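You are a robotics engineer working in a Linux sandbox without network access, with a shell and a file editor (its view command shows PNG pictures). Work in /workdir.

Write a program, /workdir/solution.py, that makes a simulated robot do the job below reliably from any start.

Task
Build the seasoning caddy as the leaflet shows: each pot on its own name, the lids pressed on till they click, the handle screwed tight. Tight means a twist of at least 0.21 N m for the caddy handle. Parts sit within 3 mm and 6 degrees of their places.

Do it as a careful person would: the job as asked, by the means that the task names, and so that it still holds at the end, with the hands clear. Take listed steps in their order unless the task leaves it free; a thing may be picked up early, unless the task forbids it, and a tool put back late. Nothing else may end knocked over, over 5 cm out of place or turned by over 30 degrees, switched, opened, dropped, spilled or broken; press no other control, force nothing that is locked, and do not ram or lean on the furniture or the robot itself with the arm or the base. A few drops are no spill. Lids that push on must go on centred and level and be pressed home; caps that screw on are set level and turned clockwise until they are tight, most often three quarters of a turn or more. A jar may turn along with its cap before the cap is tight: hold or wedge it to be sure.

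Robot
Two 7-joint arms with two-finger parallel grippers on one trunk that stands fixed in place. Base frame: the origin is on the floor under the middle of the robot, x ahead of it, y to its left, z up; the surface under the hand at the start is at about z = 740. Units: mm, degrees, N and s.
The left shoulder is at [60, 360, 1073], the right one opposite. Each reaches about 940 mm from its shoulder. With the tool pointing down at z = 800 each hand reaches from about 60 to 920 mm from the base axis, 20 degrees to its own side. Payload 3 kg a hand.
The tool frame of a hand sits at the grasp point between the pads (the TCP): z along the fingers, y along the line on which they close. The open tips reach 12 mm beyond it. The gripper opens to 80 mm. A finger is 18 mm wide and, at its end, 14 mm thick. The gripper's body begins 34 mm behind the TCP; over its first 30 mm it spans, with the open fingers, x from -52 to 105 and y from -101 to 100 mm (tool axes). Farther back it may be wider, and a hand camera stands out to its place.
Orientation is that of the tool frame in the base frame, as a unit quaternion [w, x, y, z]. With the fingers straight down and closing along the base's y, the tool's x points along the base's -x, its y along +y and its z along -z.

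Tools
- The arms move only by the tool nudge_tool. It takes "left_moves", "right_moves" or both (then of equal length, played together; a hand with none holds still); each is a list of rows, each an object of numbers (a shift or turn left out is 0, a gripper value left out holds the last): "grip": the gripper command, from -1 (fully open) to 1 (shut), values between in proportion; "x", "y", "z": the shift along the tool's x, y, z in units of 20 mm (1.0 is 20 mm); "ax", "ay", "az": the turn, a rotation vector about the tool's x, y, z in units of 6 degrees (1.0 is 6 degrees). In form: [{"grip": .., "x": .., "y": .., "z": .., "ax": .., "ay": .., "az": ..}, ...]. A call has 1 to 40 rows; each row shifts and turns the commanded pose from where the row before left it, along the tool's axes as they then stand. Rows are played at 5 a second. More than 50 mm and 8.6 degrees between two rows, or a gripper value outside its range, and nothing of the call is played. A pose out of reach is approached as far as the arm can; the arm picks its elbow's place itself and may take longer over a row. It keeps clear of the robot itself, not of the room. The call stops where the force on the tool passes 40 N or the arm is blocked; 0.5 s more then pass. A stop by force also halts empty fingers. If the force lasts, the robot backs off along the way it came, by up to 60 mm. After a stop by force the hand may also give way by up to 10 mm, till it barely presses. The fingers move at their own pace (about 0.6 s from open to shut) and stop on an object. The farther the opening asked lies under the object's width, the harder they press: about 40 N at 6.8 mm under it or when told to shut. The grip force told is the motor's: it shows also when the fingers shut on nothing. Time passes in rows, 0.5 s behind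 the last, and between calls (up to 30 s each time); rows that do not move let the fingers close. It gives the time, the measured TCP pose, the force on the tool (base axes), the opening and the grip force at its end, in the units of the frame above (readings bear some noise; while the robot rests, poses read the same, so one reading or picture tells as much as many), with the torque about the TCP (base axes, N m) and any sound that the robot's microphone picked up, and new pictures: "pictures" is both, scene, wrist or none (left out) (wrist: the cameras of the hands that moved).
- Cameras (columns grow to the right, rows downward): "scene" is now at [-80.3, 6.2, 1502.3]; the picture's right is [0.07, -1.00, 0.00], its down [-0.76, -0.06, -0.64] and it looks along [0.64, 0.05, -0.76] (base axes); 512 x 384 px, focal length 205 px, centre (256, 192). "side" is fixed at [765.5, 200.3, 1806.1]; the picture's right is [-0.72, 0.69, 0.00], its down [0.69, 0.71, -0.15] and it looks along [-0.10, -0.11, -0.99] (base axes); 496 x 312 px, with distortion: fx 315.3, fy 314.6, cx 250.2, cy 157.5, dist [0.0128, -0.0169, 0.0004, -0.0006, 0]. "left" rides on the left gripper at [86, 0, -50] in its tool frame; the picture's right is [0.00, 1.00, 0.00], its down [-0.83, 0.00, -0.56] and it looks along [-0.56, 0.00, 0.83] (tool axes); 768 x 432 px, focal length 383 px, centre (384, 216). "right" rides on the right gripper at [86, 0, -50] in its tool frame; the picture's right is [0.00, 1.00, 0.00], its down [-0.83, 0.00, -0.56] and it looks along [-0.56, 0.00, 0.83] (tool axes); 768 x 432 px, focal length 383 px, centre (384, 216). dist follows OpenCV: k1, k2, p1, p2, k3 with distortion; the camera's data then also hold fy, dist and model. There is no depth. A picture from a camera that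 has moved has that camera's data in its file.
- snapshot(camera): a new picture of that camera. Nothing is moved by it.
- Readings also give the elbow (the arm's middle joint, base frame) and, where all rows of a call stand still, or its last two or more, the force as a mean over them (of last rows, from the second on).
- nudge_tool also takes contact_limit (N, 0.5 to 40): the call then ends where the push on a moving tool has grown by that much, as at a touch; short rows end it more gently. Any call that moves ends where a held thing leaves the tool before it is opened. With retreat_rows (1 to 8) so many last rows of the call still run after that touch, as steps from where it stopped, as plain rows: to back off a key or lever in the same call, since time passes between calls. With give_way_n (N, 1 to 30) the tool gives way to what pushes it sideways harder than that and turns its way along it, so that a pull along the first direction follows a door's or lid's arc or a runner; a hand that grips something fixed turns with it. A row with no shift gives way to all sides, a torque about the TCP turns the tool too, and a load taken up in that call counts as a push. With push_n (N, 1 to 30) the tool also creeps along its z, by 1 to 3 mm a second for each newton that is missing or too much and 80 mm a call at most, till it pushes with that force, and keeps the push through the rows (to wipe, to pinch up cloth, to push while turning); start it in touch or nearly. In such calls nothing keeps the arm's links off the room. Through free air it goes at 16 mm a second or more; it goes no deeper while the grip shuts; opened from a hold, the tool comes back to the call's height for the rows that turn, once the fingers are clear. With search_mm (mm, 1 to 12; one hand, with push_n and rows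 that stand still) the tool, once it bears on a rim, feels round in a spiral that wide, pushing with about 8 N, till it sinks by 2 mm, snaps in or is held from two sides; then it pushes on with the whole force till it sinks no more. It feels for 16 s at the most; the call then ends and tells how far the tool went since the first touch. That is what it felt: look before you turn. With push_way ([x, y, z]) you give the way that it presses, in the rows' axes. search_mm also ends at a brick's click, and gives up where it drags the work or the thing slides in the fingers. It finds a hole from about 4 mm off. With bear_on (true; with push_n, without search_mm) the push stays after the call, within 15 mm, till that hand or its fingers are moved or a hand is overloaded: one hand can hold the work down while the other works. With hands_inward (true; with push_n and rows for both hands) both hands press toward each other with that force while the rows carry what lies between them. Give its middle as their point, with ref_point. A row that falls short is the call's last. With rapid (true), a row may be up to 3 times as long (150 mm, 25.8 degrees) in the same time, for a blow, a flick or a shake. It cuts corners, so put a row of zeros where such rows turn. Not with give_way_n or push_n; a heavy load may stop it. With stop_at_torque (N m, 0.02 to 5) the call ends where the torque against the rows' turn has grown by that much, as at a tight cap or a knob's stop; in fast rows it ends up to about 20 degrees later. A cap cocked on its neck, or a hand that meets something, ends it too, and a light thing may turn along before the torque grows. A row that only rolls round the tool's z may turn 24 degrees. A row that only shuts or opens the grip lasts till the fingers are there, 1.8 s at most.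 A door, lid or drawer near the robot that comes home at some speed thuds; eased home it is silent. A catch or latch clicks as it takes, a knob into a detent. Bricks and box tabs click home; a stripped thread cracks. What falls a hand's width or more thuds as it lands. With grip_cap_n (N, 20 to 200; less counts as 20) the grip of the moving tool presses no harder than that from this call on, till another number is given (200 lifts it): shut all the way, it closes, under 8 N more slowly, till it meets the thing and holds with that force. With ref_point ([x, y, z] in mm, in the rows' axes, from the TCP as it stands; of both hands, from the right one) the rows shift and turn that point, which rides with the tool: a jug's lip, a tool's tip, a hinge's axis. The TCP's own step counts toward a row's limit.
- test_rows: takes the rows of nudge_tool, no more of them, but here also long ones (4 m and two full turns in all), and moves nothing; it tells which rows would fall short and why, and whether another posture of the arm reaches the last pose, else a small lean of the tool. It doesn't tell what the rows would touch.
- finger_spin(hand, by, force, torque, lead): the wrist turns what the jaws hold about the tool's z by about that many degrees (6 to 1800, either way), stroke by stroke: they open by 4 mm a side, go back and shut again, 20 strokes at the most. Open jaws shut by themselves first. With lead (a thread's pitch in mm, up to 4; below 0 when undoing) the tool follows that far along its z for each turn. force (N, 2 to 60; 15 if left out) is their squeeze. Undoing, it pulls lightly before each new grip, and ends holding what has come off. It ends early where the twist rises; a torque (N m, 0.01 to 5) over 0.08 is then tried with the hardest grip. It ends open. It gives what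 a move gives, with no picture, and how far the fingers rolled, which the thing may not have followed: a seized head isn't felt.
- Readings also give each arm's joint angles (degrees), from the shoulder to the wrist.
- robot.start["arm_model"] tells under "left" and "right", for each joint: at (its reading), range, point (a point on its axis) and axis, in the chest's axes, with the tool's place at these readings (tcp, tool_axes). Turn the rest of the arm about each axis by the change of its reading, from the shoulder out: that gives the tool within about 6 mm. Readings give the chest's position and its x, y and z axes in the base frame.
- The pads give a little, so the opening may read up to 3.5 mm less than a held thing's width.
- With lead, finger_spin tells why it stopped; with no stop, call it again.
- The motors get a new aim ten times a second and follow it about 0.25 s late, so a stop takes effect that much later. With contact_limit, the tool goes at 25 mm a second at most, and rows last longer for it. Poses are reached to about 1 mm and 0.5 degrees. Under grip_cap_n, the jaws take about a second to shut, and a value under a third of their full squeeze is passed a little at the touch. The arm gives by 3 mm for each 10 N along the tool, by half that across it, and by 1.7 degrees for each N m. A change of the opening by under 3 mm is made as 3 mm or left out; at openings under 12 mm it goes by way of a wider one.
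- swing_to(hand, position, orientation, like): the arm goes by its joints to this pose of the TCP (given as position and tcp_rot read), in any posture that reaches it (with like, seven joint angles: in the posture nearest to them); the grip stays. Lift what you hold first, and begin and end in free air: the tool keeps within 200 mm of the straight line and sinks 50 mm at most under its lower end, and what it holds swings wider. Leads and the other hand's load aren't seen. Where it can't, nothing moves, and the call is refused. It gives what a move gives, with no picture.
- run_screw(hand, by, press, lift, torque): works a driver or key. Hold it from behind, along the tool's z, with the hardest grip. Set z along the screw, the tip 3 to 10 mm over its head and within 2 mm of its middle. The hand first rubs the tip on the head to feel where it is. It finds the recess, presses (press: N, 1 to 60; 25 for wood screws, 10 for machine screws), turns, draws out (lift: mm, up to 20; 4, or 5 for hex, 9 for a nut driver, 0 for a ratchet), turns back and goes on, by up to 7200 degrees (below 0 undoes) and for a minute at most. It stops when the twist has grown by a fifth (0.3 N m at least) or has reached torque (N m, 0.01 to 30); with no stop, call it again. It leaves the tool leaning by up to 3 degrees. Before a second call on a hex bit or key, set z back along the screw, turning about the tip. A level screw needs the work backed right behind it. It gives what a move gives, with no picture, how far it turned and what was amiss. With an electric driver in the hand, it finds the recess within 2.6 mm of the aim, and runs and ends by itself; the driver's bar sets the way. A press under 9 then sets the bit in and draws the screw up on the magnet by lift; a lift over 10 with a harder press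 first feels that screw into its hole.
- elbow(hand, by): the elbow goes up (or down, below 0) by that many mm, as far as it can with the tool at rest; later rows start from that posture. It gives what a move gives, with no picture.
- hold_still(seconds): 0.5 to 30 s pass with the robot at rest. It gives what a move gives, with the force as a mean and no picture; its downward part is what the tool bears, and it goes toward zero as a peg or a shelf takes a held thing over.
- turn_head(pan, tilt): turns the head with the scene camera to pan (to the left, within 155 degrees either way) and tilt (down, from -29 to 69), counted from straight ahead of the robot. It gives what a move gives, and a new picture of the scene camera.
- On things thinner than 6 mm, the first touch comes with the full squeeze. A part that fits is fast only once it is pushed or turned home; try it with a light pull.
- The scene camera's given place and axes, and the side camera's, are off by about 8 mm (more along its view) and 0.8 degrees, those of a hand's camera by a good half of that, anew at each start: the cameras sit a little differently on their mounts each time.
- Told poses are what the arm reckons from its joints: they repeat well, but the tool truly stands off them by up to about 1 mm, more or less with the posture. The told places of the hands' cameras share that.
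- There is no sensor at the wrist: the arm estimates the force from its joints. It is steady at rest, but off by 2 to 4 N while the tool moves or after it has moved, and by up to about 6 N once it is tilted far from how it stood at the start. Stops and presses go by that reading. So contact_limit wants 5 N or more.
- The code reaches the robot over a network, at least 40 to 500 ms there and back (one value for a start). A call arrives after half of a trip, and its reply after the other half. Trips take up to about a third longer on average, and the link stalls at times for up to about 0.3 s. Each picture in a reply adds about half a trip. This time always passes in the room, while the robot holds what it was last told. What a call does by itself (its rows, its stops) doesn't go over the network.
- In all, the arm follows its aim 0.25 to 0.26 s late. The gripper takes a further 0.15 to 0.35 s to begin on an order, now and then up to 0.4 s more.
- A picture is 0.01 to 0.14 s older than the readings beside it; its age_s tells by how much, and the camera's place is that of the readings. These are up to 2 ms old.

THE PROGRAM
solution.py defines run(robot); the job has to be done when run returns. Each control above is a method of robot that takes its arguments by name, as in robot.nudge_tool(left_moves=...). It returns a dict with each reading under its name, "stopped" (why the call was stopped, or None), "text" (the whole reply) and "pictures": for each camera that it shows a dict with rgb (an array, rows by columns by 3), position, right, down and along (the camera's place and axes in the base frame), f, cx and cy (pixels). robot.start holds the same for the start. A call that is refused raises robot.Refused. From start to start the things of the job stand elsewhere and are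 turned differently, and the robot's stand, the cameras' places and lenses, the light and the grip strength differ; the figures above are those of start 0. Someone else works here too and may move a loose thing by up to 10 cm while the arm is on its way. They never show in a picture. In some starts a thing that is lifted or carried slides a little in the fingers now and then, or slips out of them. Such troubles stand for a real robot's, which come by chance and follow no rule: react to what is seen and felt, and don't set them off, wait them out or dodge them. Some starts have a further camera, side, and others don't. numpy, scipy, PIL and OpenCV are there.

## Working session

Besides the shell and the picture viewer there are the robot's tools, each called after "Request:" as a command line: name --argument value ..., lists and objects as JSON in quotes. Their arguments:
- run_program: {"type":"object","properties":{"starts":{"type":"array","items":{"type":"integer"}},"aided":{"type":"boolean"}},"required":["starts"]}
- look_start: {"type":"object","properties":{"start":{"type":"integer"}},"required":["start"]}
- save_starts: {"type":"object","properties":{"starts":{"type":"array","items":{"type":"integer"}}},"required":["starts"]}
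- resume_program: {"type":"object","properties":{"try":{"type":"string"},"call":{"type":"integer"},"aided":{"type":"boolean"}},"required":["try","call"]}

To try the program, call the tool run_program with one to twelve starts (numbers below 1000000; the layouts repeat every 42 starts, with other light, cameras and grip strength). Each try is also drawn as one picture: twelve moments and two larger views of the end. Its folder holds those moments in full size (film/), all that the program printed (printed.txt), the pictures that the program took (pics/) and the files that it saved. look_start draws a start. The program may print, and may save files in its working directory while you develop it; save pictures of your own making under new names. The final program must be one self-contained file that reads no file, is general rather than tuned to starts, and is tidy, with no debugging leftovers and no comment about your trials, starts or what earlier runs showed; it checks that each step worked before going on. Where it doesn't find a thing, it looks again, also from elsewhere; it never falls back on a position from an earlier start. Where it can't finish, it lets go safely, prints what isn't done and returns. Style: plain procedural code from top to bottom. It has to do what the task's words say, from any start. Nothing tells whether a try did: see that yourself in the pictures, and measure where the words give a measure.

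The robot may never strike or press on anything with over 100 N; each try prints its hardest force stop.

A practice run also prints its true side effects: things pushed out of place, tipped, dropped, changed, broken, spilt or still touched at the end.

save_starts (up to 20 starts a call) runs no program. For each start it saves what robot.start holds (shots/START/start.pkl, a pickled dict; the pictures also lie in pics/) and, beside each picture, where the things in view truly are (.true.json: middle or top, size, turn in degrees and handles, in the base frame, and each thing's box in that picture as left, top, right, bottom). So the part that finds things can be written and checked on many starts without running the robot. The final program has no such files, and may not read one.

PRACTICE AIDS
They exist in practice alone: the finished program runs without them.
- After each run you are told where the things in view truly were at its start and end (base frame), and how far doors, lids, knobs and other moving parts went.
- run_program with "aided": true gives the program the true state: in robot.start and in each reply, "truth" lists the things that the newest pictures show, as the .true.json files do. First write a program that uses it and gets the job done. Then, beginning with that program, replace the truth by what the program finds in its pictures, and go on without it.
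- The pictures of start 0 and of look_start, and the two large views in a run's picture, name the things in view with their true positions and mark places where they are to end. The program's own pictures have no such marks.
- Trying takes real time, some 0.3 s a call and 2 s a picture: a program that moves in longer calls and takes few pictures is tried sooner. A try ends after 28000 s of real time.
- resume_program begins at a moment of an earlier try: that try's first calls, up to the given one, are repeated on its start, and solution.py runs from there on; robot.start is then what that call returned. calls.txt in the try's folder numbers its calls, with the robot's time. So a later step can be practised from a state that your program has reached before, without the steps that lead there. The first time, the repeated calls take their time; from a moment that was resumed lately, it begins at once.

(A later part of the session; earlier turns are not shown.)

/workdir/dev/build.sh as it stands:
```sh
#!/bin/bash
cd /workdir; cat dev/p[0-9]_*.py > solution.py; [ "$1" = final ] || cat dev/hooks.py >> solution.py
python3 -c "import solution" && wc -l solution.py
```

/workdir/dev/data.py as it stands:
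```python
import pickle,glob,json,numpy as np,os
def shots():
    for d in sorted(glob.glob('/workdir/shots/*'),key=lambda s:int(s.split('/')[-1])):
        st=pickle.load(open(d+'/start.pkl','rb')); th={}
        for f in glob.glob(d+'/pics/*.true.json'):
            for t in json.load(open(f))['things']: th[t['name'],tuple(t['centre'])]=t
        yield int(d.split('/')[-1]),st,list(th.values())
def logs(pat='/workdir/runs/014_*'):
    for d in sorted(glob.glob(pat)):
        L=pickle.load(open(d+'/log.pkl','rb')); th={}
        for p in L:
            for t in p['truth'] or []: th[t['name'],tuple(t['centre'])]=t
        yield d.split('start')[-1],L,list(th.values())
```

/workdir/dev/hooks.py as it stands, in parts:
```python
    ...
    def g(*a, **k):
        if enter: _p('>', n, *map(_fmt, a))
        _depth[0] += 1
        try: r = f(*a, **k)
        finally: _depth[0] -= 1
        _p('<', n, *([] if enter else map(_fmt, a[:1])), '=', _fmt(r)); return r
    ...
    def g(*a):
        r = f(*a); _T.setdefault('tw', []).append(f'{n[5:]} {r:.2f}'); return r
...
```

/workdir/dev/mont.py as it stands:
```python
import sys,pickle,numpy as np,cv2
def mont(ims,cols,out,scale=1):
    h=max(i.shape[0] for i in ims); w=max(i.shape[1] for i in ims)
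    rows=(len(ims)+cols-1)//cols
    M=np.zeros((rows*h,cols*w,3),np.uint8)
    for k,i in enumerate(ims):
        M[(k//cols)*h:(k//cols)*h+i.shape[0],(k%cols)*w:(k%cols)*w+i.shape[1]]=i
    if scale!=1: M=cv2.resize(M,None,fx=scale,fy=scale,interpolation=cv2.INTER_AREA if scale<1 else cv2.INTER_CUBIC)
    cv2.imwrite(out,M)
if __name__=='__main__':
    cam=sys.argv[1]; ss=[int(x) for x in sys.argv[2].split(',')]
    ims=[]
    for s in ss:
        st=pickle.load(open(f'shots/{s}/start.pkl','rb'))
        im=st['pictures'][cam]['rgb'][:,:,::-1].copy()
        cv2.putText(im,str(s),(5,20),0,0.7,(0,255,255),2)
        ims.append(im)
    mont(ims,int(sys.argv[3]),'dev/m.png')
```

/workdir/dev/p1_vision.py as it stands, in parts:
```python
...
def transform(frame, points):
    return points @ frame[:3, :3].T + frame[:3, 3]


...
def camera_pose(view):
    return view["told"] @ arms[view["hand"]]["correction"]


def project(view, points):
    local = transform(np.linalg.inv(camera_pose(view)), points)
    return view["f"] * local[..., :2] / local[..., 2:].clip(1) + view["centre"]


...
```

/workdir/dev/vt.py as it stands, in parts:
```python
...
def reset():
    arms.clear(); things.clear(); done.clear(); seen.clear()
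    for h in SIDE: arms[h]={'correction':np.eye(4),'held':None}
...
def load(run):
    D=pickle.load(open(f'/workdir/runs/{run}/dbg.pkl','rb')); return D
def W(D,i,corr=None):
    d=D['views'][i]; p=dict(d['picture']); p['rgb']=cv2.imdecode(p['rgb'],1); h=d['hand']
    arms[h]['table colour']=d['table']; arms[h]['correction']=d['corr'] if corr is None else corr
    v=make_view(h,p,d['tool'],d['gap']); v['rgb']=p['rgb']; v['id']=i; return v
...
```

```bash
cd /workdir; awk '/> pass_on/{f=1} /< pass_on/{f=0; print} f' runs/030_start13/trace.txt | cut -c1-200 | head -90; grep -h "lower\|HELD" runs/030_start13/trace.txt | cut -c1-170 | tail -24
```

```text
   388   > pass_on chilli pot ((122.52 right (58 54 78 False) -78 -192.00 <[440. -60. 740.] y0.0 t0.0> 75) (124.54 right (58 54 78 False) -78 -192.00 <[440. -60. 740.] y0.0 t0.0> 60) (128.32 right (58
   388    > pick chilli pot (122.52 right (58 54 78 False) -78 -192.00 <[440. -60. 740.] y0.0 t0.0> 75)
   414       . r 1 -0.95 {'grip_cap_n': 200} [ 399.9 -400.1 1074.7] F [0.5, -0.3, -0.1] M -0.06 gap 80.0 0.1  
   416         . l 1  {'hand': 'left'} [ 399.6  400.2 1075.4] F [-1.6, -1.3, -1.7] M -0.02 gap 80.0 0.0  
   416      < swing left = None
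   425      measure  chilli pot #60 q0.58 step [-1.2 -5.8 -0.4 -4.  -0.   0. ] at [377.6  72.8 765.8] tilt 89.2 truth-est [-1.6  0.2  1.2] tilt 90
   428     < locate right = True
   434       . r 15  {'contact_limit': 7} [376.1  48.9 776.3] F [0.5, 0.8, 1.6] M 0.06 gap 80.0 0.0  
   436       . r 9  {'contact_limit': 5} [376.1  49.5 766.3] F [2.1, -0.6, 1.2] M 0.06 gap 80.0 0.0  
   438       . r 1 1.0  [376.2  49.3 766. ] F [2.2, -0.3, 1.1] M 0.07 gap 54.2 32.5  
   440    < pick = True
   440    > set_down right ((<[440. -60. 740.] y0.0 t0.0> 75) (<[440. -60. 740.] y0.0 t0.0> 60) (<[ 380. -100.  740.] y0.0 t0.0> 45) (<[480.   0. 740.] y0.0 t0.0> 120) (<[ 500. -100.  740.] y0.0 t0.0>
   447        . r 1  {'hand': 'right'} [440.  -59.4 990. ] F [-0.7, 2.0, -3.1] M -0.13 gap 54.2 32.5  
   447     < swing right = None
   455       . r 11  {'contact_limit': 6} [439.8 -59.5 799.6] F [0.0, 2.9, -0.9] M -0.08 gap 53.6 31.7 touch 
   457       . r 1 -0.44999999999999996  [439.7 -59.7 800.5] F [0.0, 3.0, -0.4] M -0.14 gap 57.7 0.2  
   458       . r 1 -0.75  [439.7 -59.7 800.5] F [0.2, 2.9, -0.4] M -0.12 gap 69.8 0.0  
   460    < set_down = True
   460   < pass_on = True
   546   > pass_on sugar pot ((14.46 left (35 70 80 True) 90 0.00 <[ 444.7 -104.7  767. ] y135.0 t90.0> 360.00) (16.42 left (58 54 78 False) 90 0.00 <[444.7 -55.3 767. ] y-135.0 t90.0> 360.00) (17.46 
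   546    > pick sugar pot (14.46 left (35 70 80 True) 90 0.00 <[ 444.7 -104.7  767. ] y135.0 t90.0> 360.00)
   553       . l 1 -1.0 {'grip_cap_n': 200} [703.3 -54.7 880.8] F [-1.8, 0.3, -1.8] M 0.06 gap 80.0 0.1  
   559      measure  sugar pot #70 q0.64 step [ 0.3  2.5 -1.3  2.  -0.   0. ] at [738.6 203.4 766.6] tilt 90.0 truth-est [1.4 0.6 0.4] tilt 90
   562     < locate left = True
   568       . l 14  {'contact_limit': 7} [738.4 203.4 794.4] F [-1.0, 0.5, -0.3] M 0.08 gap 80.0 0.1  
   570       . l 9  {'contact_limit': 5} [738.8 203.7 784. ] F [0.0, -2.1, 2.0] M 0.11 gap 80.0 0.1  
   572       . l 1 1.0  [738.6 203.7 784. ] F [-1.2, -1.3, 1.9] M 0.12 gap 69.8 33.1  
   574    < pick = True
   574    > set_down left ((<[ 444.7 -104.7  767. ] y135.0 t90.0> 360.00) (<[444.7 -55.3 767. ] y-135.0 t90.0> 348.00) (<[424.7 215.3 767. ] y135.0 t90.0> 360.00) (<[444.7 -55.3 767. ] y-135.0 t90.0> 
   586       . l 11  {'contact_limit': 6} [420.  -80.1 784.2] F [-1.1, -1.3, 1.1] M 0.09 gap 69.8 32.5 touch 
   588       . l 1 -0.8500000000000001  [420.1 -79.9 785.1] F [-0.9, -0.9, -1.8] M 0.08 gap 73.5 0.0  
   589       . l 1 -1.0  [420.1 -79.9 785. ] F [-1.8, -0.8, 0.1] M 0.08 gap 79.7 0.0  
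   591    < set_down = True
   591   < pass_on = True
   591   > pass_on sugar pot ((158.22 left (58 54 78 False) -78 156.00 <[340. -20. 740.] y0.0 t0.0> 315) (159.51 left (58 54 78 False) -78 156.00 <[340. -20. 740.] y0.0 t0.0> 300) (163.13 left (58 54 
   591    > pick sugar pot (158.22 left (58 54 78 False) -78 156.00 <[340. -20. 740.] y0.0 t0.0> 315)
   597       . l 1 -0.95 {'grip_cap_n': 200} [420.  -79.9 829.8] F [-0.4, 0.2, -2.2] M 0.14 gap 79.7 0.0  
   604      measure  sugar pot #72 q0.98 step [-0.1 -1.3  1.6 -0.2  0.   0. ] at [418.1 -79.6 766.4] tilt 89.9 truth-est [ 0.9 -0.4  0.6] tilt 90
   607     < locate left = True
   613       . l 15  {'contact_limit': 7} [401.8 -63.4 782.9] F [-0.3, -0.3, 2.1] M 0.37 gap 79.7 0.1  
   616       . l 11  {'contact_limit': 5} [402.  -63.4 774.6] F [-0.8, -0.1, 2.2] M 0.26 gap 79.4 0.1 touch 
   618       . l 1 1.0  [402.1 -63.5 775.5] F [-0.9, -1.8, 0.9] M 0.31 gap 53.6 33.0  
   620    < pick = True
   620    > set_down left ((<[340. -20. 740.] y0.0 t0.0> 315) (<[340. -20. 740.] y0.0 t0.0> 300) (<[420. 220. 740.] y0.0 t0.0> 330) (<[440. -60. 740.] y0.0 t0.0> 255) (<[420. 220. 740.] y0.0 t0.0> 345
   627        . l 1  {'hand': 'left'} [348.6 -23.2 990. ] F [1.6, 0.8, -0.1] M 0.17 gap 53.6 33.0  
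   627     < swing left = None
   634       . l 11  {'contact_limit': 6} [348.4 -23.1 800.1] F [0.2, 1.2, 2.3] M 0.2 gap 53.6 33.0 touch 
   636       . l 1 -0.44999999999999996  [348.4 -22.8 801. ] F [-0.6, 0.4, 2.6] M 0.08 gap 58.6 0.0  
   638       . l 1 -0.75  [348.4 -22.8 801. ] F [-0.5, 0.4, 2.6] M 0.09 gap 70.4 0.0  
   639    < set_down = True
   639   < pass_on = True
   684   > pass_on herb pot ((119.66 left (58 54 78 False) -78 168.00 <[540. 180. 740.] y0.0 t0.0> 30) (121.19 left (58 54 78 False) -78 168.00 <[540. 180. 740.] y0.0 t0.0> 15) (122.91 left (58 54 78 
   684    > pick herb pot (119.66 left (58 54 78 False) -78 168.00 <[540. 180. 740.] y0.0 t0.0> 30)
   691       . l 1 -0.95 {'grip_cap_n': 200} [649.6  52.1 881.5] F [0.9, -0.8, -1.0] M -0.02 gap 78.4 0.0  
   697      measure  herb pot #78 q0.98 step [-0.2 -0.1  1.1 -0.9 -0.   0. ] at [694.6 304.6 767.1] tilt 89.8 truth-est [ 2.4  0.4 -0.1] tilt 90
   700     < locate left = True
   706       . l 14  {'contact_limit': 7} [674.4 294.1 777. ] F [-0.1, -0.2, 2.1] M 0.16 gap 78.4 0.0  
   709       . l 9  {'contact_limit': 5} [674.6 295.  766.5] F [-0.3, -1.3, 2.0] M 0.27 gap 78.4 0.1  
   710       . l 1 1.0  [674.5 295.  766.5] F [-0.4, -1.3, 2.0] M 0.28 gap 53.3 32.8  
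   712    < pick = True
   712    > set_down left ((<[540. 180. 740.] y0.0 t0.0> 30) (<[540. 180. 740.] y0.0 t0.0> 15) (<[540. 440. 740.] y0.0 t0.0> 30) (<[440. 220. 740.] y0.0 t0.0> 0) (<[440. 220. 740.] y0.0 t0.0> 345) (<[
   720        . l 1  {'hand': 'left'} [539.6 179.9 990. ] F [0.8, -1.0, -4.5] M -0.44 gap 53.3 33.3  
   720     < swing left = None
   727       . l 11  {'contact_limit': 6} [539.1 179.6 799.4] F [-0.9, -0.2, -2.3] M -0.18 gap 53.3 33.0 touch 
   729       . l 1 -0.44999999999999996  [538.9 179.6 800.4] F [-0.2, 0.0, -2.7] M -0.19 gap 58.3 0.1  
   730       . l 1 -0.75  [538.8 179.6 800.3] F [-0.2, 0.0, -2.7] M -0.2 gap 70.4 0.1  
   732    < set_down = True
   732   < pass_on = True
   525    measure HELD peanut pot #67 q0.32 step [ 0.  -0.6 -0.5 -0.   0.   0. ] at [541.6 273.6 788.1] tilt 0.1 truth-est [ 1.4  0.4 11.9] tilt 0
   530    measure HELD peanut pot #68 q0.81 step [ 0.  -0.7 -0.3 -0.   0.   0. ] at [700.9 -55.2 874.6] tilt 0.1 truth-est [ 2.1 -0.8 -0.6] tilt 0
   530    measure HELD peanut pot #68 q0.81 step [ 0.  -0.7  3.7 -0.   0.   0. ] at [700.9 -55.2 874.6] tilt 0.1 truth-est [ 2.1 -0.8 -0.6] tilt 0
   530    measure HELD peanut pot #68 q0.27 step [ 0.  -0.9 -3.7 -0.  -0.   0. ] at [700.8 -55.3 863.2] tilt 0.1 truth-est [ 2.2 -0.7 10.8] tilt 0
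   530    measure HELD peanut pot #68 q0.21 step [-0.   2.4 -1.1 -0.   0.  -0. ] at [703.7 -53.8 861.8] tilt 0.1 truth-est [-0.7 -2.2 12.2] tilt 0
   541    < lower left = -0.50
   662    measure HELD sugar pot #75 q0.71 step [ 0.  -1.3 -0.5 -0.   0.   0. ] at [338.4 -17.5 800. ] tilt 0.3 truth-est [ 1.6 -0.5  0. ] tilt 0
   662    measure HELD sugar pot #75 q0.71 step [ 0.  -1.3  3.5 -0.   0.   0. ] at [338.5 -17.5 800. ] tilt 0.3 truth-est [ 1.5 -0.5  0. ] tilt 0
   662    measure HELD sugar pot #75 q0.78 step [-0.  -1.3  7.1  0.   0.   0. ] at [338.5 -17.5 799.6] tilt 0.3 truth-est [ 1.5 -0.5  0.4] tilt 0
   662    measure HELD sugar pot #75 q0.12 step [-0.   2.4 -4.4  0.   0.  -0. ] at [341.7 -15.6 784. ] tilt 0.3 truth-est [-1.7 -2.4 16. ] tilt 0
   668    measure HELD sugar pot #76 q0.40 step [-0.   0.5 -0.5 -0.   0.   0. ] at [649.3  52.  873.1] tilt 0.2 truth-est [0.7 0.  0.9] tilt 0
   668    measure HELD sugar pot #76 q0.40 step [-0.   0.5  3.6 -0.   0.   0. ] at [649.3  52.  873.1] tilt 0.2 truth-est [0.7 0.  0.9] tilt 0
   668    measure HELD sugar pot #76 q0.21 step [ 0.  -1.4  3.9  0.  -0.  -0. ] at [648.3  50.4 869.5] tilt 0.2 truth-est [1.7 1.6 4.5] tilt 0
   668    measure HELD sugar pot #76 q0.26 step [-0.   0.5 -2.1 -0.  -0.   0. ] at [649.3  52.  859.4] tilt 0.2 truth-est [ 0.7  0.  14.6] tilt 0
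   679    < lower left = -0.34
   758    measure HELD herb pot #81 q0.56 step [-0.  -0.8 -0.6 -0.  -0.   0. ] at [540.  178.1 798.9] tilt 0.2 truth-est [-1.  -0.1  1.1] tilt 0
   758    measure HELD herb pot #81 q0.56 step [-0.  -0.7  3.4 -0.  -0.   0. ] at [540.1 178.1 798.9] tilt 0.2 truth-est [-1.1 -0.1  1.1] tilt 0
   758    measure HELD herb pot #81 q0.21 step [-0.  -0.3 -4.6  0.  -0.  -0. ] at [539.7 178.4 787. ] tilt 0.2 truth-est [-0.7 -0.4 13. ] tilt 0
   758    measure HELD herb pot #81 q0.25 step [-0.   1.5 -1.2  0.   0.  -0. ] at [538.5 179.7 786.4] tilt 0.2 truth-est [ 0.5 -1.7 13.6] tilt 0
   762    measure HELD herb pot #82 q0.48 step [-0.  -0.4  0.3 -0.  -0.   0. ] at [621.9 -29.1 874.1] tilt 0.2 truth-est [0.1 0.1 0.9] tilt 0
   762    measure HELD herb pot #82 q0.48 step [-0.  -0.4  4.3 -0.   0.   0. ] at [621.9 -29.1 874.1] tilt 0.2 truth-est [0.1 0.1 0.9] tilt 0
   762    measure HELD herb pot #82 q0.26 step [-0.  -0.4 -3.5  0.  -0.  -0. ] at [621.9 -29.1 862.4] tilt 0.2 truth-est [ 0.1  0.1 12.6] tilt 0
   762    measure HELD herb pot #82 q0.28 step [ 0.  -0.4 -1.8 -0.  -0.   0. ] at [621.9 -29.1 860.1] tilt 0.2 truth-est [ 0.1  0.1 14.9] tilt 0
   773    < lower right = -0.65
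```

View /workdir/runs/030_start13/film.png

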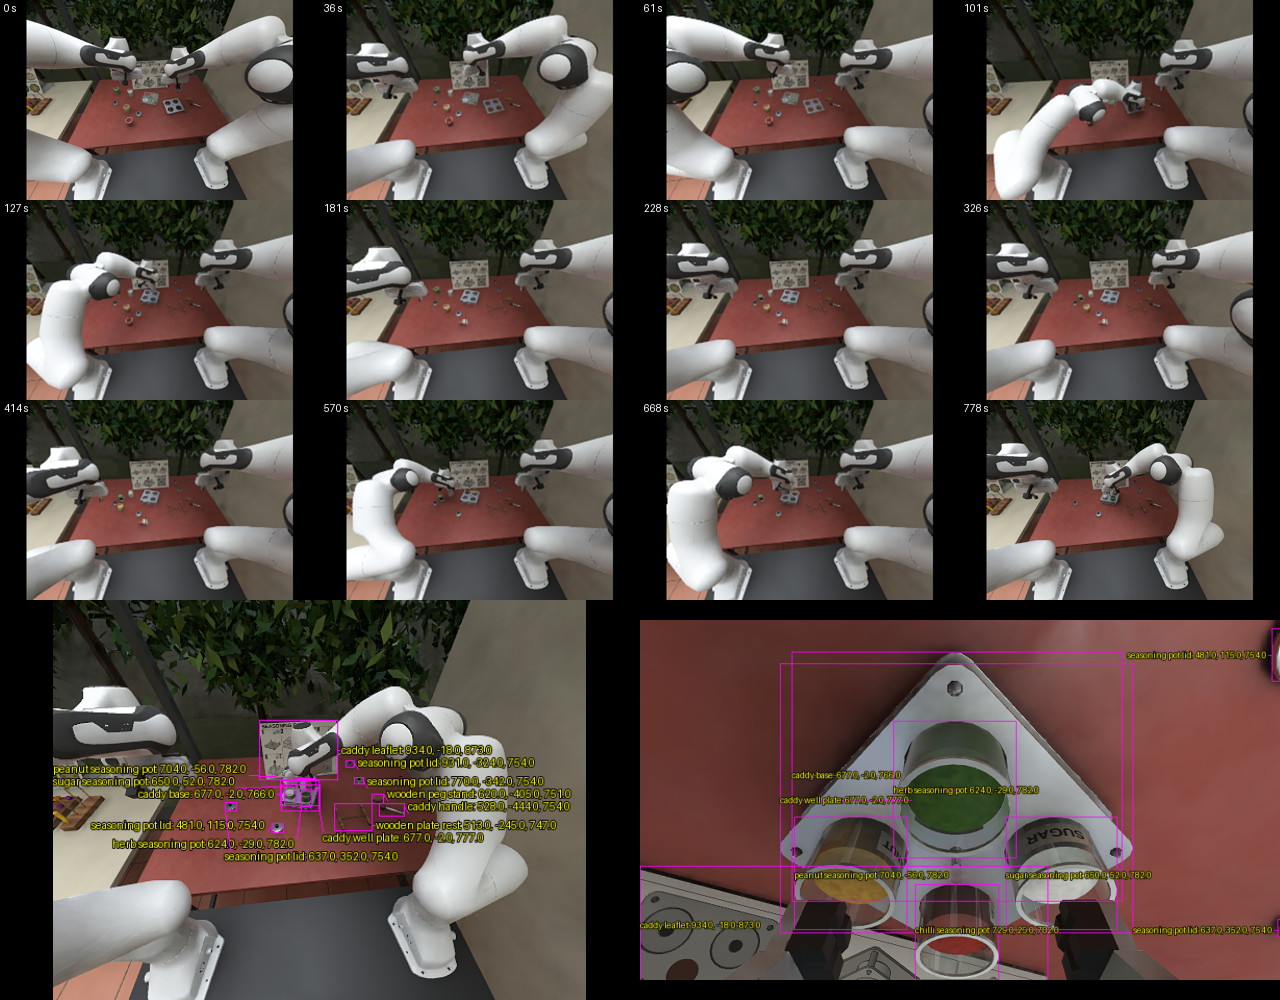

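```bash
cd /workdir; cat > dev/t11.py <<'EOF'
exec(open('/workdir/dev/vt.py').read())
reset(); D=load('030_start13'); L=D['views'][-1]['things']['leaflet']
# rectify the leaflet from the views that see it best
H,Wd=900,1280; g=np.stack(np.meshgrid(np.linspace(213,-213,Wd),np.linspace(300,0,H)),-1)
P=transform(L,np.dstack([np.zeros((H,Wd)),g[...,0],g[...,1]])); best=np.zeros((H,Wd))-1e9; out=np.zeros((H,Wd,3),np.uint8)
print(L)
for i,d in enumerate(D['views']):
    if d['held']: continue
    v=W(D,i); px=project(v,P).astype(np.float32); sh=px/v['size']; ok=((sh>0)&(sh<.997)).all(2)&((sh[...,1]<.72)|(abs(sh[...,0]-.5)<.12))
    ray=P-camera_pose(v)[:3,3]; dist=np.linalg.norm(ray,axis=2); q=np.where(ok&((ray@camera_pose(v)[:3,2])>0),abs(ray@L[:3,0])/dist**2,-1e9)
    im=cv2.remap(v['rgb'][:,:,::-1],px,None,cv2.INTER_CUBIC); m=q>best; out[m]=im[m]; best[m]=q[m]
cv2.imwrite('/workdir/dev/m.png',out)
EOF
python3 dev/t11.py; ls runs/00[1-5]* | head -40
```

```text
[[  0.89  -0.03   0.45 832.5 ]
 [  0.03   1.     0.02 -20.  ]
 [ -0.45   0.     0.89 740.  ]
 [  0.     0.     0.     1.  ]]
runs/004_start0:
calls.txt
film
film.png
pics
printed.txt
solution.py

runs/005_start36:
calls.txt
film
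film.png
log.pkl
pics
printed.txt
solution.py
```

View /workdir/dev/m.png

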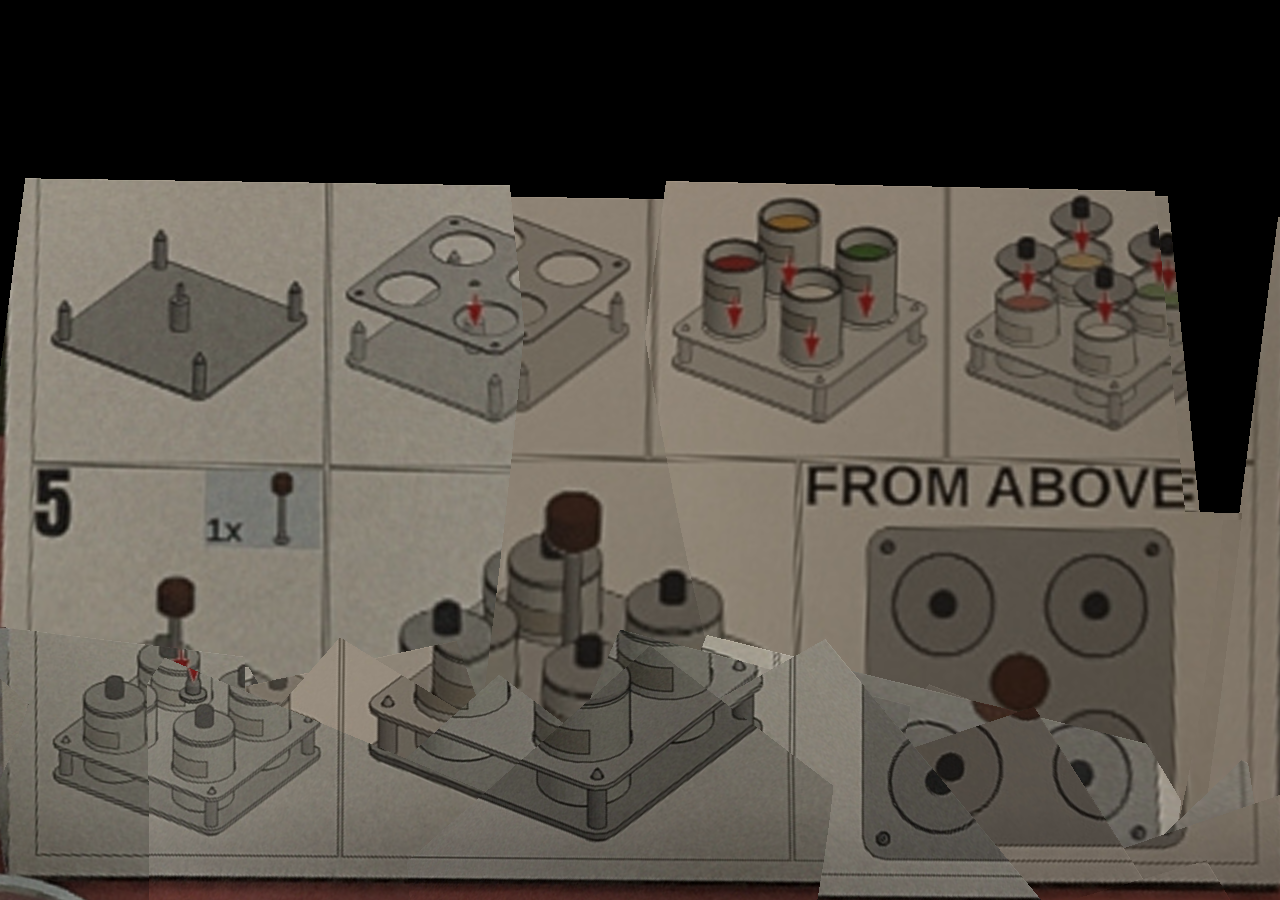

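```bash
cd /workdir; ls start0/pics shots/0 shots/0/pics; python3 - <<'EOF'
import json,glob
for f in sorted(glob.glob('/workdir/shots/0/pics/*side*.true.json')):
    d=json.load(open(f)); print(type(d)); 
    for t in (d if isinstance(d,list) else d.get('things',d)): print(t)
EOF
```

```text
shots/0:
pics
start.pkl

shots/0/pics:
000_left.json
000_left.png
000_left.true.json
000_right.json
000_right.png
000_right.true.json
000_scene.json
000_scene.png
000_scene.true.json
000_side.json
000_side.png
000_side.true.json

start0/pics:
000_left.json
000_left.png
000_right.json
000_right.png
000_scene.json
000_scene.png
000_side.json
000_side.png
<class 'dict'>
{'name': 'caddy base', 'centre': [723.0, 199.0, 766.0], 'size': [168.0, 168.0, 52.0], 'yaw': 13.0, 'tilt': 0, 'foot_top_z': [740.0, 792.0], 'box': [229, 163, 296, 230]}
{'name': 'caddy well plate', 'centre': [530.0, -132.0, 755.0], 'size': [168.0, 168.0, 3.0], 'yaw': -103.0, 'tilt': 0, 'foot_top_z': [754.0, 757.0], 'box': [210, 59, 267, 119]}
{'name': 'chilli seasoning pot', 'centre': [541.0, 440.0, 775.0], 'size': [54.0, 54.0, 70.0], 'yaw': -150.0, 'tilt': 0, 'foot_top_z': [740.0, 810.0], 'box': [344, 202, 369, 219]}
{'name': 'sugar seasoning pot', 'centre': [791.0, 414.0, 775.0], 'size': [54.0, 54.0, 70.0], 'yaw': 5.0, 'tilt': 0, 'foot_top_z': [740.0, 810.0], 'box': [286, 251, 306, 272]}
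{'name': 'peanut seasoning pot', 'centre': [513.0, 175.0, 775.0], 'size': [54.0, 54.0, 70.0], 'yaw': -124.0, 'tilt': 0, 'foot_top_z': [740.0, 810.0], 'box': [293, 136, 314, 156]}
{'name': 'herb seasoning pot', 'centre': [694.0, 454.0, 775.0], 'size': [54.0, 54.0, 70.0], 'yaw': 140.0, 'tilt': 0, 'foot_top_z': [740.0, 810.0], 'box': [315, 238, 338, 259]}
{'name': 'seasoning pot lid', 'centre': [517.0, 303.0, 754.0], 'size': [54.0, 54.0, 28.0], 'yaw': 15.0, 'tilt': 0, 'foot_top_z': [740.0, 768.0], 'box': [320, 167, 336, 183]}
{'name': 'seasoning pot lid', 'centre': [487.0, 38.0, 754.0], 'size': [54.0, 54.0, 28.0], 'yaw': 6.0, 'tilt': 0, 'foot_top_z': [740.0, 768.0], 'box': [271, 107, 287, 123]}
{'name': 'seasoning pot lid', 'centre': [703.0, -332.0, 754.0], 'size': [54.0, 54.0, 28.0], 'yaw': 89.0, 'tilt': 0, 'foot_top_z': [740.0, 768.0], 'box': [153, 76, 168, 91]}
{'name': 'seasoning pot lid', 'centre': [713.0, -170.0, 754.0], 'size': [54.0, 54.0, 28.0], 'yaw': 39.0, 'tilt': 0, 'foot_top_z': [740.0, 768.0], 'box': [182, 110, 197, 125]}
{'name': 'caddy handle', 'centre': [387.0, -83.0, 754.0], 'size': [32.0, 32.0, 117.0], 'yaw': 106.0, 'tilt': 88, 'foot_top_z': [734.0, 775.0], 'box': [267, 55, 283, 88]}
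{'name': 'wooden plate rest', 'centre': [538.0, -164.0, 747.0], 'size': [144.0, 140.0, 14.0], 'yaw': -89.0, 'tilt': 0, 'foot_top_z': [740.0, 754.0], 'box': [199, 57, 255, 112]}
{'name': 'wooden peg stand', 'centre': [620.0, -305.0, 751.0], 'size': [60.0, 60.0, 23.0], 'yaw': -90.0, 'tilt': 0, 'foot_top_z': [740.0, 763.0]}
{'name': 'caddy leaflet', 'centre': [947.0, 98.0, 873.0], 'size': [420.0, 193.0, 265.0], 'yaw': -89.0, 'tilt': 0, 'foot_top_z': [740.0, 1005.0], 'box': [100, 157, 258, 308]}
```

View /workdir/start0/pics/000_left.png

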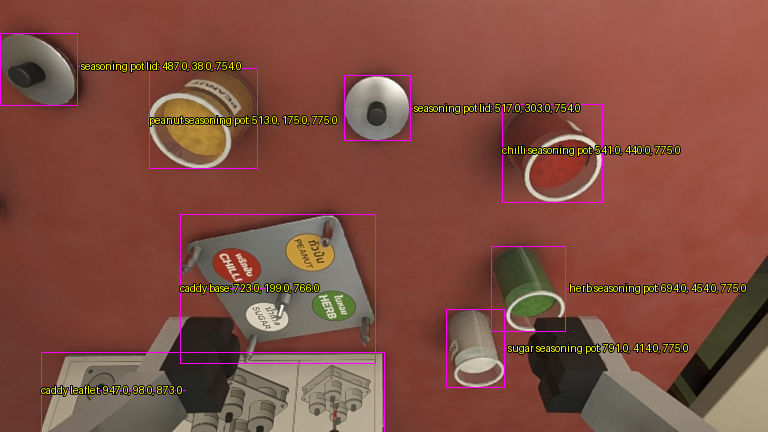

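```bash
cd /workdir; dev/build.sh
```

```text
1485 solution.py
```

Request:
run_program --starts '[62,57,65,75,44,71]' --aided true

```text
start 62: the program ran to its end; ended at 503 s after 269 calls; force stops 0; side effects: none; picture: runs/031_start62/film.png
truly, at the start (base frame, mm): caddy base middle [670.0, 80.0, 766.0], turned -90.0 degrees; caddy well plate middle [815.0, -266.0, 741.0], turned 10.0 degrees; chilli seasoning pot middle [848.0, 369.0, 775.0], turned -102.0 degrees; sugar seasoning pot middle [604.0, 296.0, 775.0], turned -114.0 degrees; peanut seasoning pot middle [498.0, 28.0, 775.0], turned -65.0 degrees; herb seasoning pot middle [718.0, 258.0, 775.0], turned 31.0 degrees; seasoning pot lid middle [690.0, 342.0, 754.0], turned 84.0 degrees; seasoning pot lid middle [479.0, 139.0, 754.0], turned 47.0 degrees; seasoning pot lid middle [790.0, -100.0, 754.0], turned 19.0 degrees; seasoning pot lid middle [801.0, 8.0, 754.0], turned -164.0 degrees; caddy handle middle [612.0, -17.0, 754.0], turned -89.0 degrees; wooden plate rest middle [607.0, -174.0, 747.0], turned -100.0 degrees; wooden peg stand middle [620.0, -305.0, 751.0], turned -90.0 degrees; caddy leaflet middle [950.0, 63.0, 873.0], turned -90.0 degrees
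truly, at the end (base frame, mm): caddy base middle [670.0, 80.0, 766.0], turned -90.0 degrees; caddy well plate middle [702.0, -62.0, 770.0], turned 57.0 degrees; chilli seasoning pot middle [848.0, 369.0, 775.0], turned -102.0 degrees; sugar seasoning pot middle [604.0, 296.0, 775.0], turned -114.0 degrees; peanut seasoning pot middle [498.0, 28.0, 775.0], turned -65.0 degrees; herb seasoning pot middle [718.0, 258.0, 775.0], turned 31.0 degrees; seasoning pot lid middle [690.0, 342.0, 754.0], turned 84.0 degrees; seasoning pot lid middle [479.0, 139.0, 754.0], turned 47.0 degrees; seasoning pot lid middle [800.0, -105.0, 754.0], turned 20.0 degrees; seasoning pot lid middle [801.0, 8.0, 754.0], turned -164.0 degrees; caddy handle middle [612.0, -17.0, 754.0], turned -89.0 degrees; wooden peg stand middle [620.0, -305.0, 751.0], turned -90.0 degrees; wooden plate rest middle [607.0, -174.0, 747.0], turned -100.0 degrees
Not done: plate, herb pot, peanut pot, chilli pot, sugar pot, lid 1, lid 2, lid 3, lid 4, handle
cpu 123 views 91 time 502.8 done 0 elbow 198 surveys 10 182 slip plate [704. -37. 876.]

start 57: the program ran to its end; ended at 1047 s after 679 calls; force stops 0; side effects: none; picture: runs/031_start57/film.png
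truly, at the start (base frame, mm): caddy base middle [784.0, -78.0, 766.0], turned 75.0 degrees; caddy well plate middle [482.0, -283.0, 741.0], turned 73.0 degrees; chilli seasoning pot middle [851.0, 303.0, 775.0], turned -73.0 degrees; sugar seasoning pot middle [671.0, 83.0, 775.0], turned -24.0 degrees; peanut seasoning pot middle [581.0, 87.0, 775.0], turned -4.0 degrees; herb seasoning pot middle [471.0, 95.0, 775.0], turned -133.0 degrees; seasoning pot lid middle [609.0, 357.0, 754.0], turned 98.0 degrees; seasoning pot lid middle [658.0, 204.0, 754.0], turned -101.0 degrees; seasoning pot lid middle [839.0, -257.0, 754.0], turned -77.0 degrees; seasoning pot lid middle [929.0, -375.0, 754.0], turned -104.0 degrees; caddy handle middle [778.0, -413.0, 754.0], turned 24.0 degrees; wooden plate rest middle [703.0, -313.0, 747.0], turned -107.0 degrees; wooden peg stand middle [670.0, -455.0, 751.0], turned -90.0 degrees
truly, at the end (base frame, mm): caddy base middle [784.0, -78.0, 766.0], turned 75.0 degrees; caddy well plate middle [784.0, -78.0, 777.0], turned 75.0 degrees; chilli seasoning pot middle [814.0, -129.0, 782.0], turned -28.0 degrees; sugar seasoning pot middle [836.0, -48.0, 782.0], turned 21.0 degrees; peanut seasoning pot middle [732.0, -109.0, 782.0], turned -20.0 degrees; herb seasoning pot middle [754.0, -27.0, 782.0], turned -179.0 degrees; seasoning pot lid middle [754.0, -27.0, 824.0], turned 67.0 degrees; seasoning pot lid middle [814.0, -129.0, 824.0], turned -117.0 degrees; seasoning pot lid middle [836.0, -48.0, 824.0], turned -92.0 degrees; seasoning pot lid middle [732.0, -109.0, 824.0], turned 105.0 degrees; caddy handle middle [784.0, -78.0, 837.0], turned 47.0 degrees; wooden peg stand middle [670.0, -455.0, 751.0], turned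 -90.0 degrees
The caddy is built.
cpu 75 views 78 time 1047.3 done 10 elbow 257 surveys 3 twist 0.29 top 896.63

start 65: the program ran to its end; ended at 953 s after 612 calls; force stops 0; side effects: none; picture: runs/031_start65/film.png
truly, at the start (base frame, mm): caddy base middle [801.0, 42.0, 766.0], turned -84.0 degrees; caddy well plate middle [684.0, -168.0, 755.0], turned -89.0 degrees; chilli seasoning pot middle [607.0, 78.0, 775.0], turned -10.0 degrees; sugar seasoning pot middle [757.0, 261.0, 775.0], turned 80.0 degrees; peanut seasoning pot middle [716.0, 437.0, 775.0], turned 157.0 degrees; herb seasoning pot middle [640.0, 180.0, 775.0], turned 88.0 degrees; seasoning pot lid middle [511.0, 29.0, 754.0], turned 148.0 degrees; seasoning pot lid middle [831.0, 362.0, 754.0], turned -48.0 degrees; seasoning pot lid middle [607.0, -22.0, 754.0], turned -22.0 degrees; seasoning pot lid middle [848.0, -231.0, 754.0], turned 159.0 degrees; caddy handle middle [799.0, -276.0, 754.0], turned 94.0 degrees; wooden plate rest middle [684.0, -168.0, 747.0], turned -89.0 degrees; wooden peg stand middle [715.0, -350.0, 751.0], turned -71.0 degrees
truly, at the end (base frame, mm): caddy base middle [800.0, 43.0, 766.0], turned -84.0 degrees; caddy well plate middle [801.0, 43.0, 777.0], turned -84.0 degrees; chilli seasoning pot middle [755.0, 81.0, 782.0], turned -19.0 degrees; sugar seasoning pot middle [764.0, -2.0, 782.0], turned 86.0 degrees; peanut seasoning pot middle [839.0, 88.0, 782.0], turned -151.0 degrees; herb seasoning pot middle [848.0, 5.0, 782.0], turned 108.0 degrees; seasoning pot lid middle [764.0, -2.0, 824.0], turned 124.0 degrees; seasoning pot lid middle [848.0, 5.0, 824.0], turned -102.0 degrees; seasoning pot lid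 middle [839.0, 88.0, 824.0], turned -76.0 degrees; seasoning pot lid middle [755.0, 81.0, 824.0], turned 151.0 degrees; caddy handle middle [800.0, 43.0, 837.0], turned 67.0 degrees
The caddy is built.
cpu 53 views 66 time 953.2 done 10 elbow 181 surveys 2 twist 0.40 top 896.80

start 75: the program ran to its end; ended at 862 s after 462 calls; force stops 0; side effects: none; picture: runs/031_start75/film.png
truly, at the start (base frame, mm): caddy base middle [710.0, 142.0, 766.0], turned -91.0 degrees; caddy well plate middle [556.0, -109.0, 750.0], turned 1.0 degrees; chilli seasoning pot middle [879.0, 449.0, 775.0], turned 32.0 degrees; sugar seasoning pot middle [731.0, 302.0, 775.0], turned 134.0 degrees; peanut seasoning pot middle [530.0, 231.0, 775.0], turned 109.0 degrees; herb seasoning pot middle [638.0, 334.0, 775.0], turned 57.0 degrees; seasoning pot lid middle [827.0, 293.0, 754.0], turned 99.0 degrees; seasoning pot lid middle [775.0, 398.0, 754.0], turned -35.0 degrees; seasoning pot lid middle [772.0, -3.0, 754.0], turned -7.0 degrees; seasoning pot lid middle [911.0, -160.0, 754.0], turned -88.0 degrees; caddy handle middle [789.0, -255.0, 754.0], turned -3.0 degrees; wooden plate rest middle [680.0, -120.0, 747.0], turned -90.0 degrees; wooden peg stand middle [670.0, -255.0, 751.0], turned -90.0 degrees
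truly, at the end (base frame, mm): caddy base middle [710.0, 142.0, 766.0], turned -91.0 degrees; caddy well plate middle [711.0, 142.0, 777.0], turned -1.0 degrees; chilli seasoning pot middle [671.0, 185.0, 782.0], turned 76.0 degrees; sugar seasoning pot middle [668.0, 101.0, 782.0], turned 177.0 degrees; peanut seasoning pot middle [754.0, 184.0, 782.0], turned 108.0 degrees; herb seasoning pot middle [753.0, 99.0, 782.0], turned 11.0 degrees; seasoning pot lid middle [753.0, 99.0, 824.0], turned 83.0 degrees; seasoning pot lid middle [754.0, 184.0, 824.0], turned -51.0 degrees; seasoning pot lid middle [671.0, 185.0, 824.0], turned -8.0 degrees; seasoning pot lid middle [911.0, -160.0, 754.0], turned -88.0 degrees; caddy handle middle [789.0, -255.0, 754.0], turned -3.0 degrees; wooden peg stand middle [670.0, -255.0, 751.0], turned -90.0 degrees
Not done: lid 4, handle
cpu 156 views 120 time 862.3 done 8 elbow 27 surveys 10 493 8 (right hand): the arm was blocked (forearm on something outside); the com

start 44: the program ran to its end; ended at 1417 s after 697 calls; force stops 0; side effects: none; picture: runs/031_start44/film.png
truly, at the start (base frame, mm): caddy base middle [496.0, 19.0, 766.0], turned -67.0 degrees; caddy well plate middle [760.0, -302.0, 741.0], turned -1.0 degrees; chilli seasoning pot middle [798.0, 272.0, 775.0], turned 67.0 degrees; sugar seasoning pot middle [577.0, 328.0, 775.0], turned -81.0 degrees; peanut seasoning pot middle [590.0, 243.0, 775.0], turned 104.0 degrees; herb seasoning pot middle [689.0, 107.0, 775.0], turned -97.0 degrees; seasoning pot lid middle [779.0, 129.0, 754.0], turned -65.0 degrees; seasoning pot lid middle [461.0, 209.0, 754.0], turned -160.0 degrees; seasoning pot lid middle [733.0, -79.0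, 754.0], turned 120.0 degrees; seasoning pot lid middle [711.0, 23.0, 754.0], turned -31.0 degrees; caddy handle middle [674.0, -143.0, 760.0], turned 172.0 degrees; wooden plate rest middle [615.0, -210.0, 747.0], turned -97.0 degrees; wooden peg stand middle [620.0, -355.0, 751.0], turned -90.0 degrees; caddy leaflet middle [954.0, 30.0, 873.0], turned -90.0 degrees
truly, at the end (base frame, mm): caddy base middle [493.0, 20.0, 766.0], turned -67.0 degrees; caddy well plate middle [493.0, 20.0, 777.0], turned 23.0 degrees; chilli seasoning pot middle [437.0, 42.0, 782.0], turned 45.0 degrees; sugar seasoning pot middle [470.0, -35.0, 782.0], turned -87.0 degrees; peanut seasoning pot middle [515.0, 76.0, 782.0], turned 98.0 degrees; herb seasoning pot middle [547.0, -3.0, 782.0], turned -118.0 degrees; seasoning pot lid middle [470.0, -35.0, 824.0], turned -86.0 degrees; seasoning pot lid middle [515.0, 76.0, 824.0], turned 178.0 degrees; seasoning pot lid middle [437.0, 42.0, 824.0], turned 149.0 degrees; seasoning pot lid middle [547.0, -3.0, 824.0], turned -38.0 degrees; caddy handle middle [493.0, 20.0, 837.0], turned -36.0 degrees; wooden peg stand middle [620.0, -355.0, 751.0], turned -90.0 degrees; wooden plate rest middle [615.0, -210.0, 747.0], turned -97.0 degrees
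The caddy is built.
cpu 105 views 106 time 1417.0 done 10 elbow 16 surveys 6 686 30 (right hand): the arm was blocked (forearm on something outside); the co 764 30 (right hand): the arm was blocked (forearm on something outside); the co 866 slip handle [ 452. -227.  787.] 927 5 (right hand): the arm was blocked; the commanded pose is now the measured 932 2 (right hand): the arm was blocked (forearm on something outside); the com twist 0.38 top 896.30

start 71: the program ran to its end; ended at 964 s after 571 calls; force stops 0; side effects: none; picture: runs/031_start71/film.png
truly, at the start (base frame, mm): caddy base middle [478.0, 32.0, 766.0], turned 90.0 degrees; caddy well plate middle [587.0, -284.0, 755.0], turned -86.0 degrees; chilli seasoning pot middle [766.0, -95.0, 775.0], turned 71.0 degrees; sugar seasoning pot middle [699.0, 236.0, 775.0], turned -110.0 degrees; peanut seasoning pot middle [445.0, -139.0, 775.0], turned -123.0 degrees; herb seasoning pot middle [660.0, -40.0, 775.0], turned 147.0 degrees; seasoning pot lid middle [692.0, 351.0, 754.0], turned -75.0 degrees; seasoning pot lid middle [682.0, 96.0, 754.0], turned -32.0 degrees; seasoning pot lid middle [728.0, -199.0, 754.0], turned -66.0 degrees; seasoning pot lid middle [593.0, -128.0, 754.0], turned -75.0 degrees; caddy handle middle [459.0, -257.0, 762.0], turned -171.0 degrees; wooden plate rest middle [587.0, -284.0, 747.0], turned -86.0 degrees; wooden peg stand middle [620.0, -455.0, 751.0], turned -90.0 degrees; caddy leaflet middle [956.0, -32.0, 873.0], turned -91.0 degrees
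truly, at the end (base frame, mm): caddy base middle [478.0, 32.0, 766.0], turned 90.0 degrees; caddy well plate middle [479.0, 32.0, 777.0], turned -90.0 degrees; chilli seasoning pot middle [521.0, -10.0, 782.0], turned 159.0 degrees; sugar seasoning pot middle [520.0, 74.0, 782.0], turned -110.0 degrees; peanut seasoning pot middle [437.0, -10.0, 782.0], turned -32.0 degrees; herb seasoning pot middle [437.0, 74.0, 782.0], turned 131.0 degrees; seasoning pot lid middle [437.0, 74.0, 824.0], turned -120.0 degrees; seasoning pot lid middle [521.0, -10.0, 824.0], turned -47.0 degrees; seasoning pot lid middle [520.0, 74.0, 824.0], turned -36.0 degrees; seasoning pot lid middle [437.0, -10.0, 824.0], turned -106.0 degrees; caddy handle middle [479.0, 32.0, 837.0], turned -20.0 degrees; wooden plate rest middle [587.0, -284.0, 747.0], turned -86.0 degrees; wooden peg stand middle [620.0, -455.0, 751.0], turned -90.0 degrees
The caddy is built.
cpu 63 views 77 time 963.7 done 10 elbow 355 surveys 3 twist 0.32 top 895.99
```

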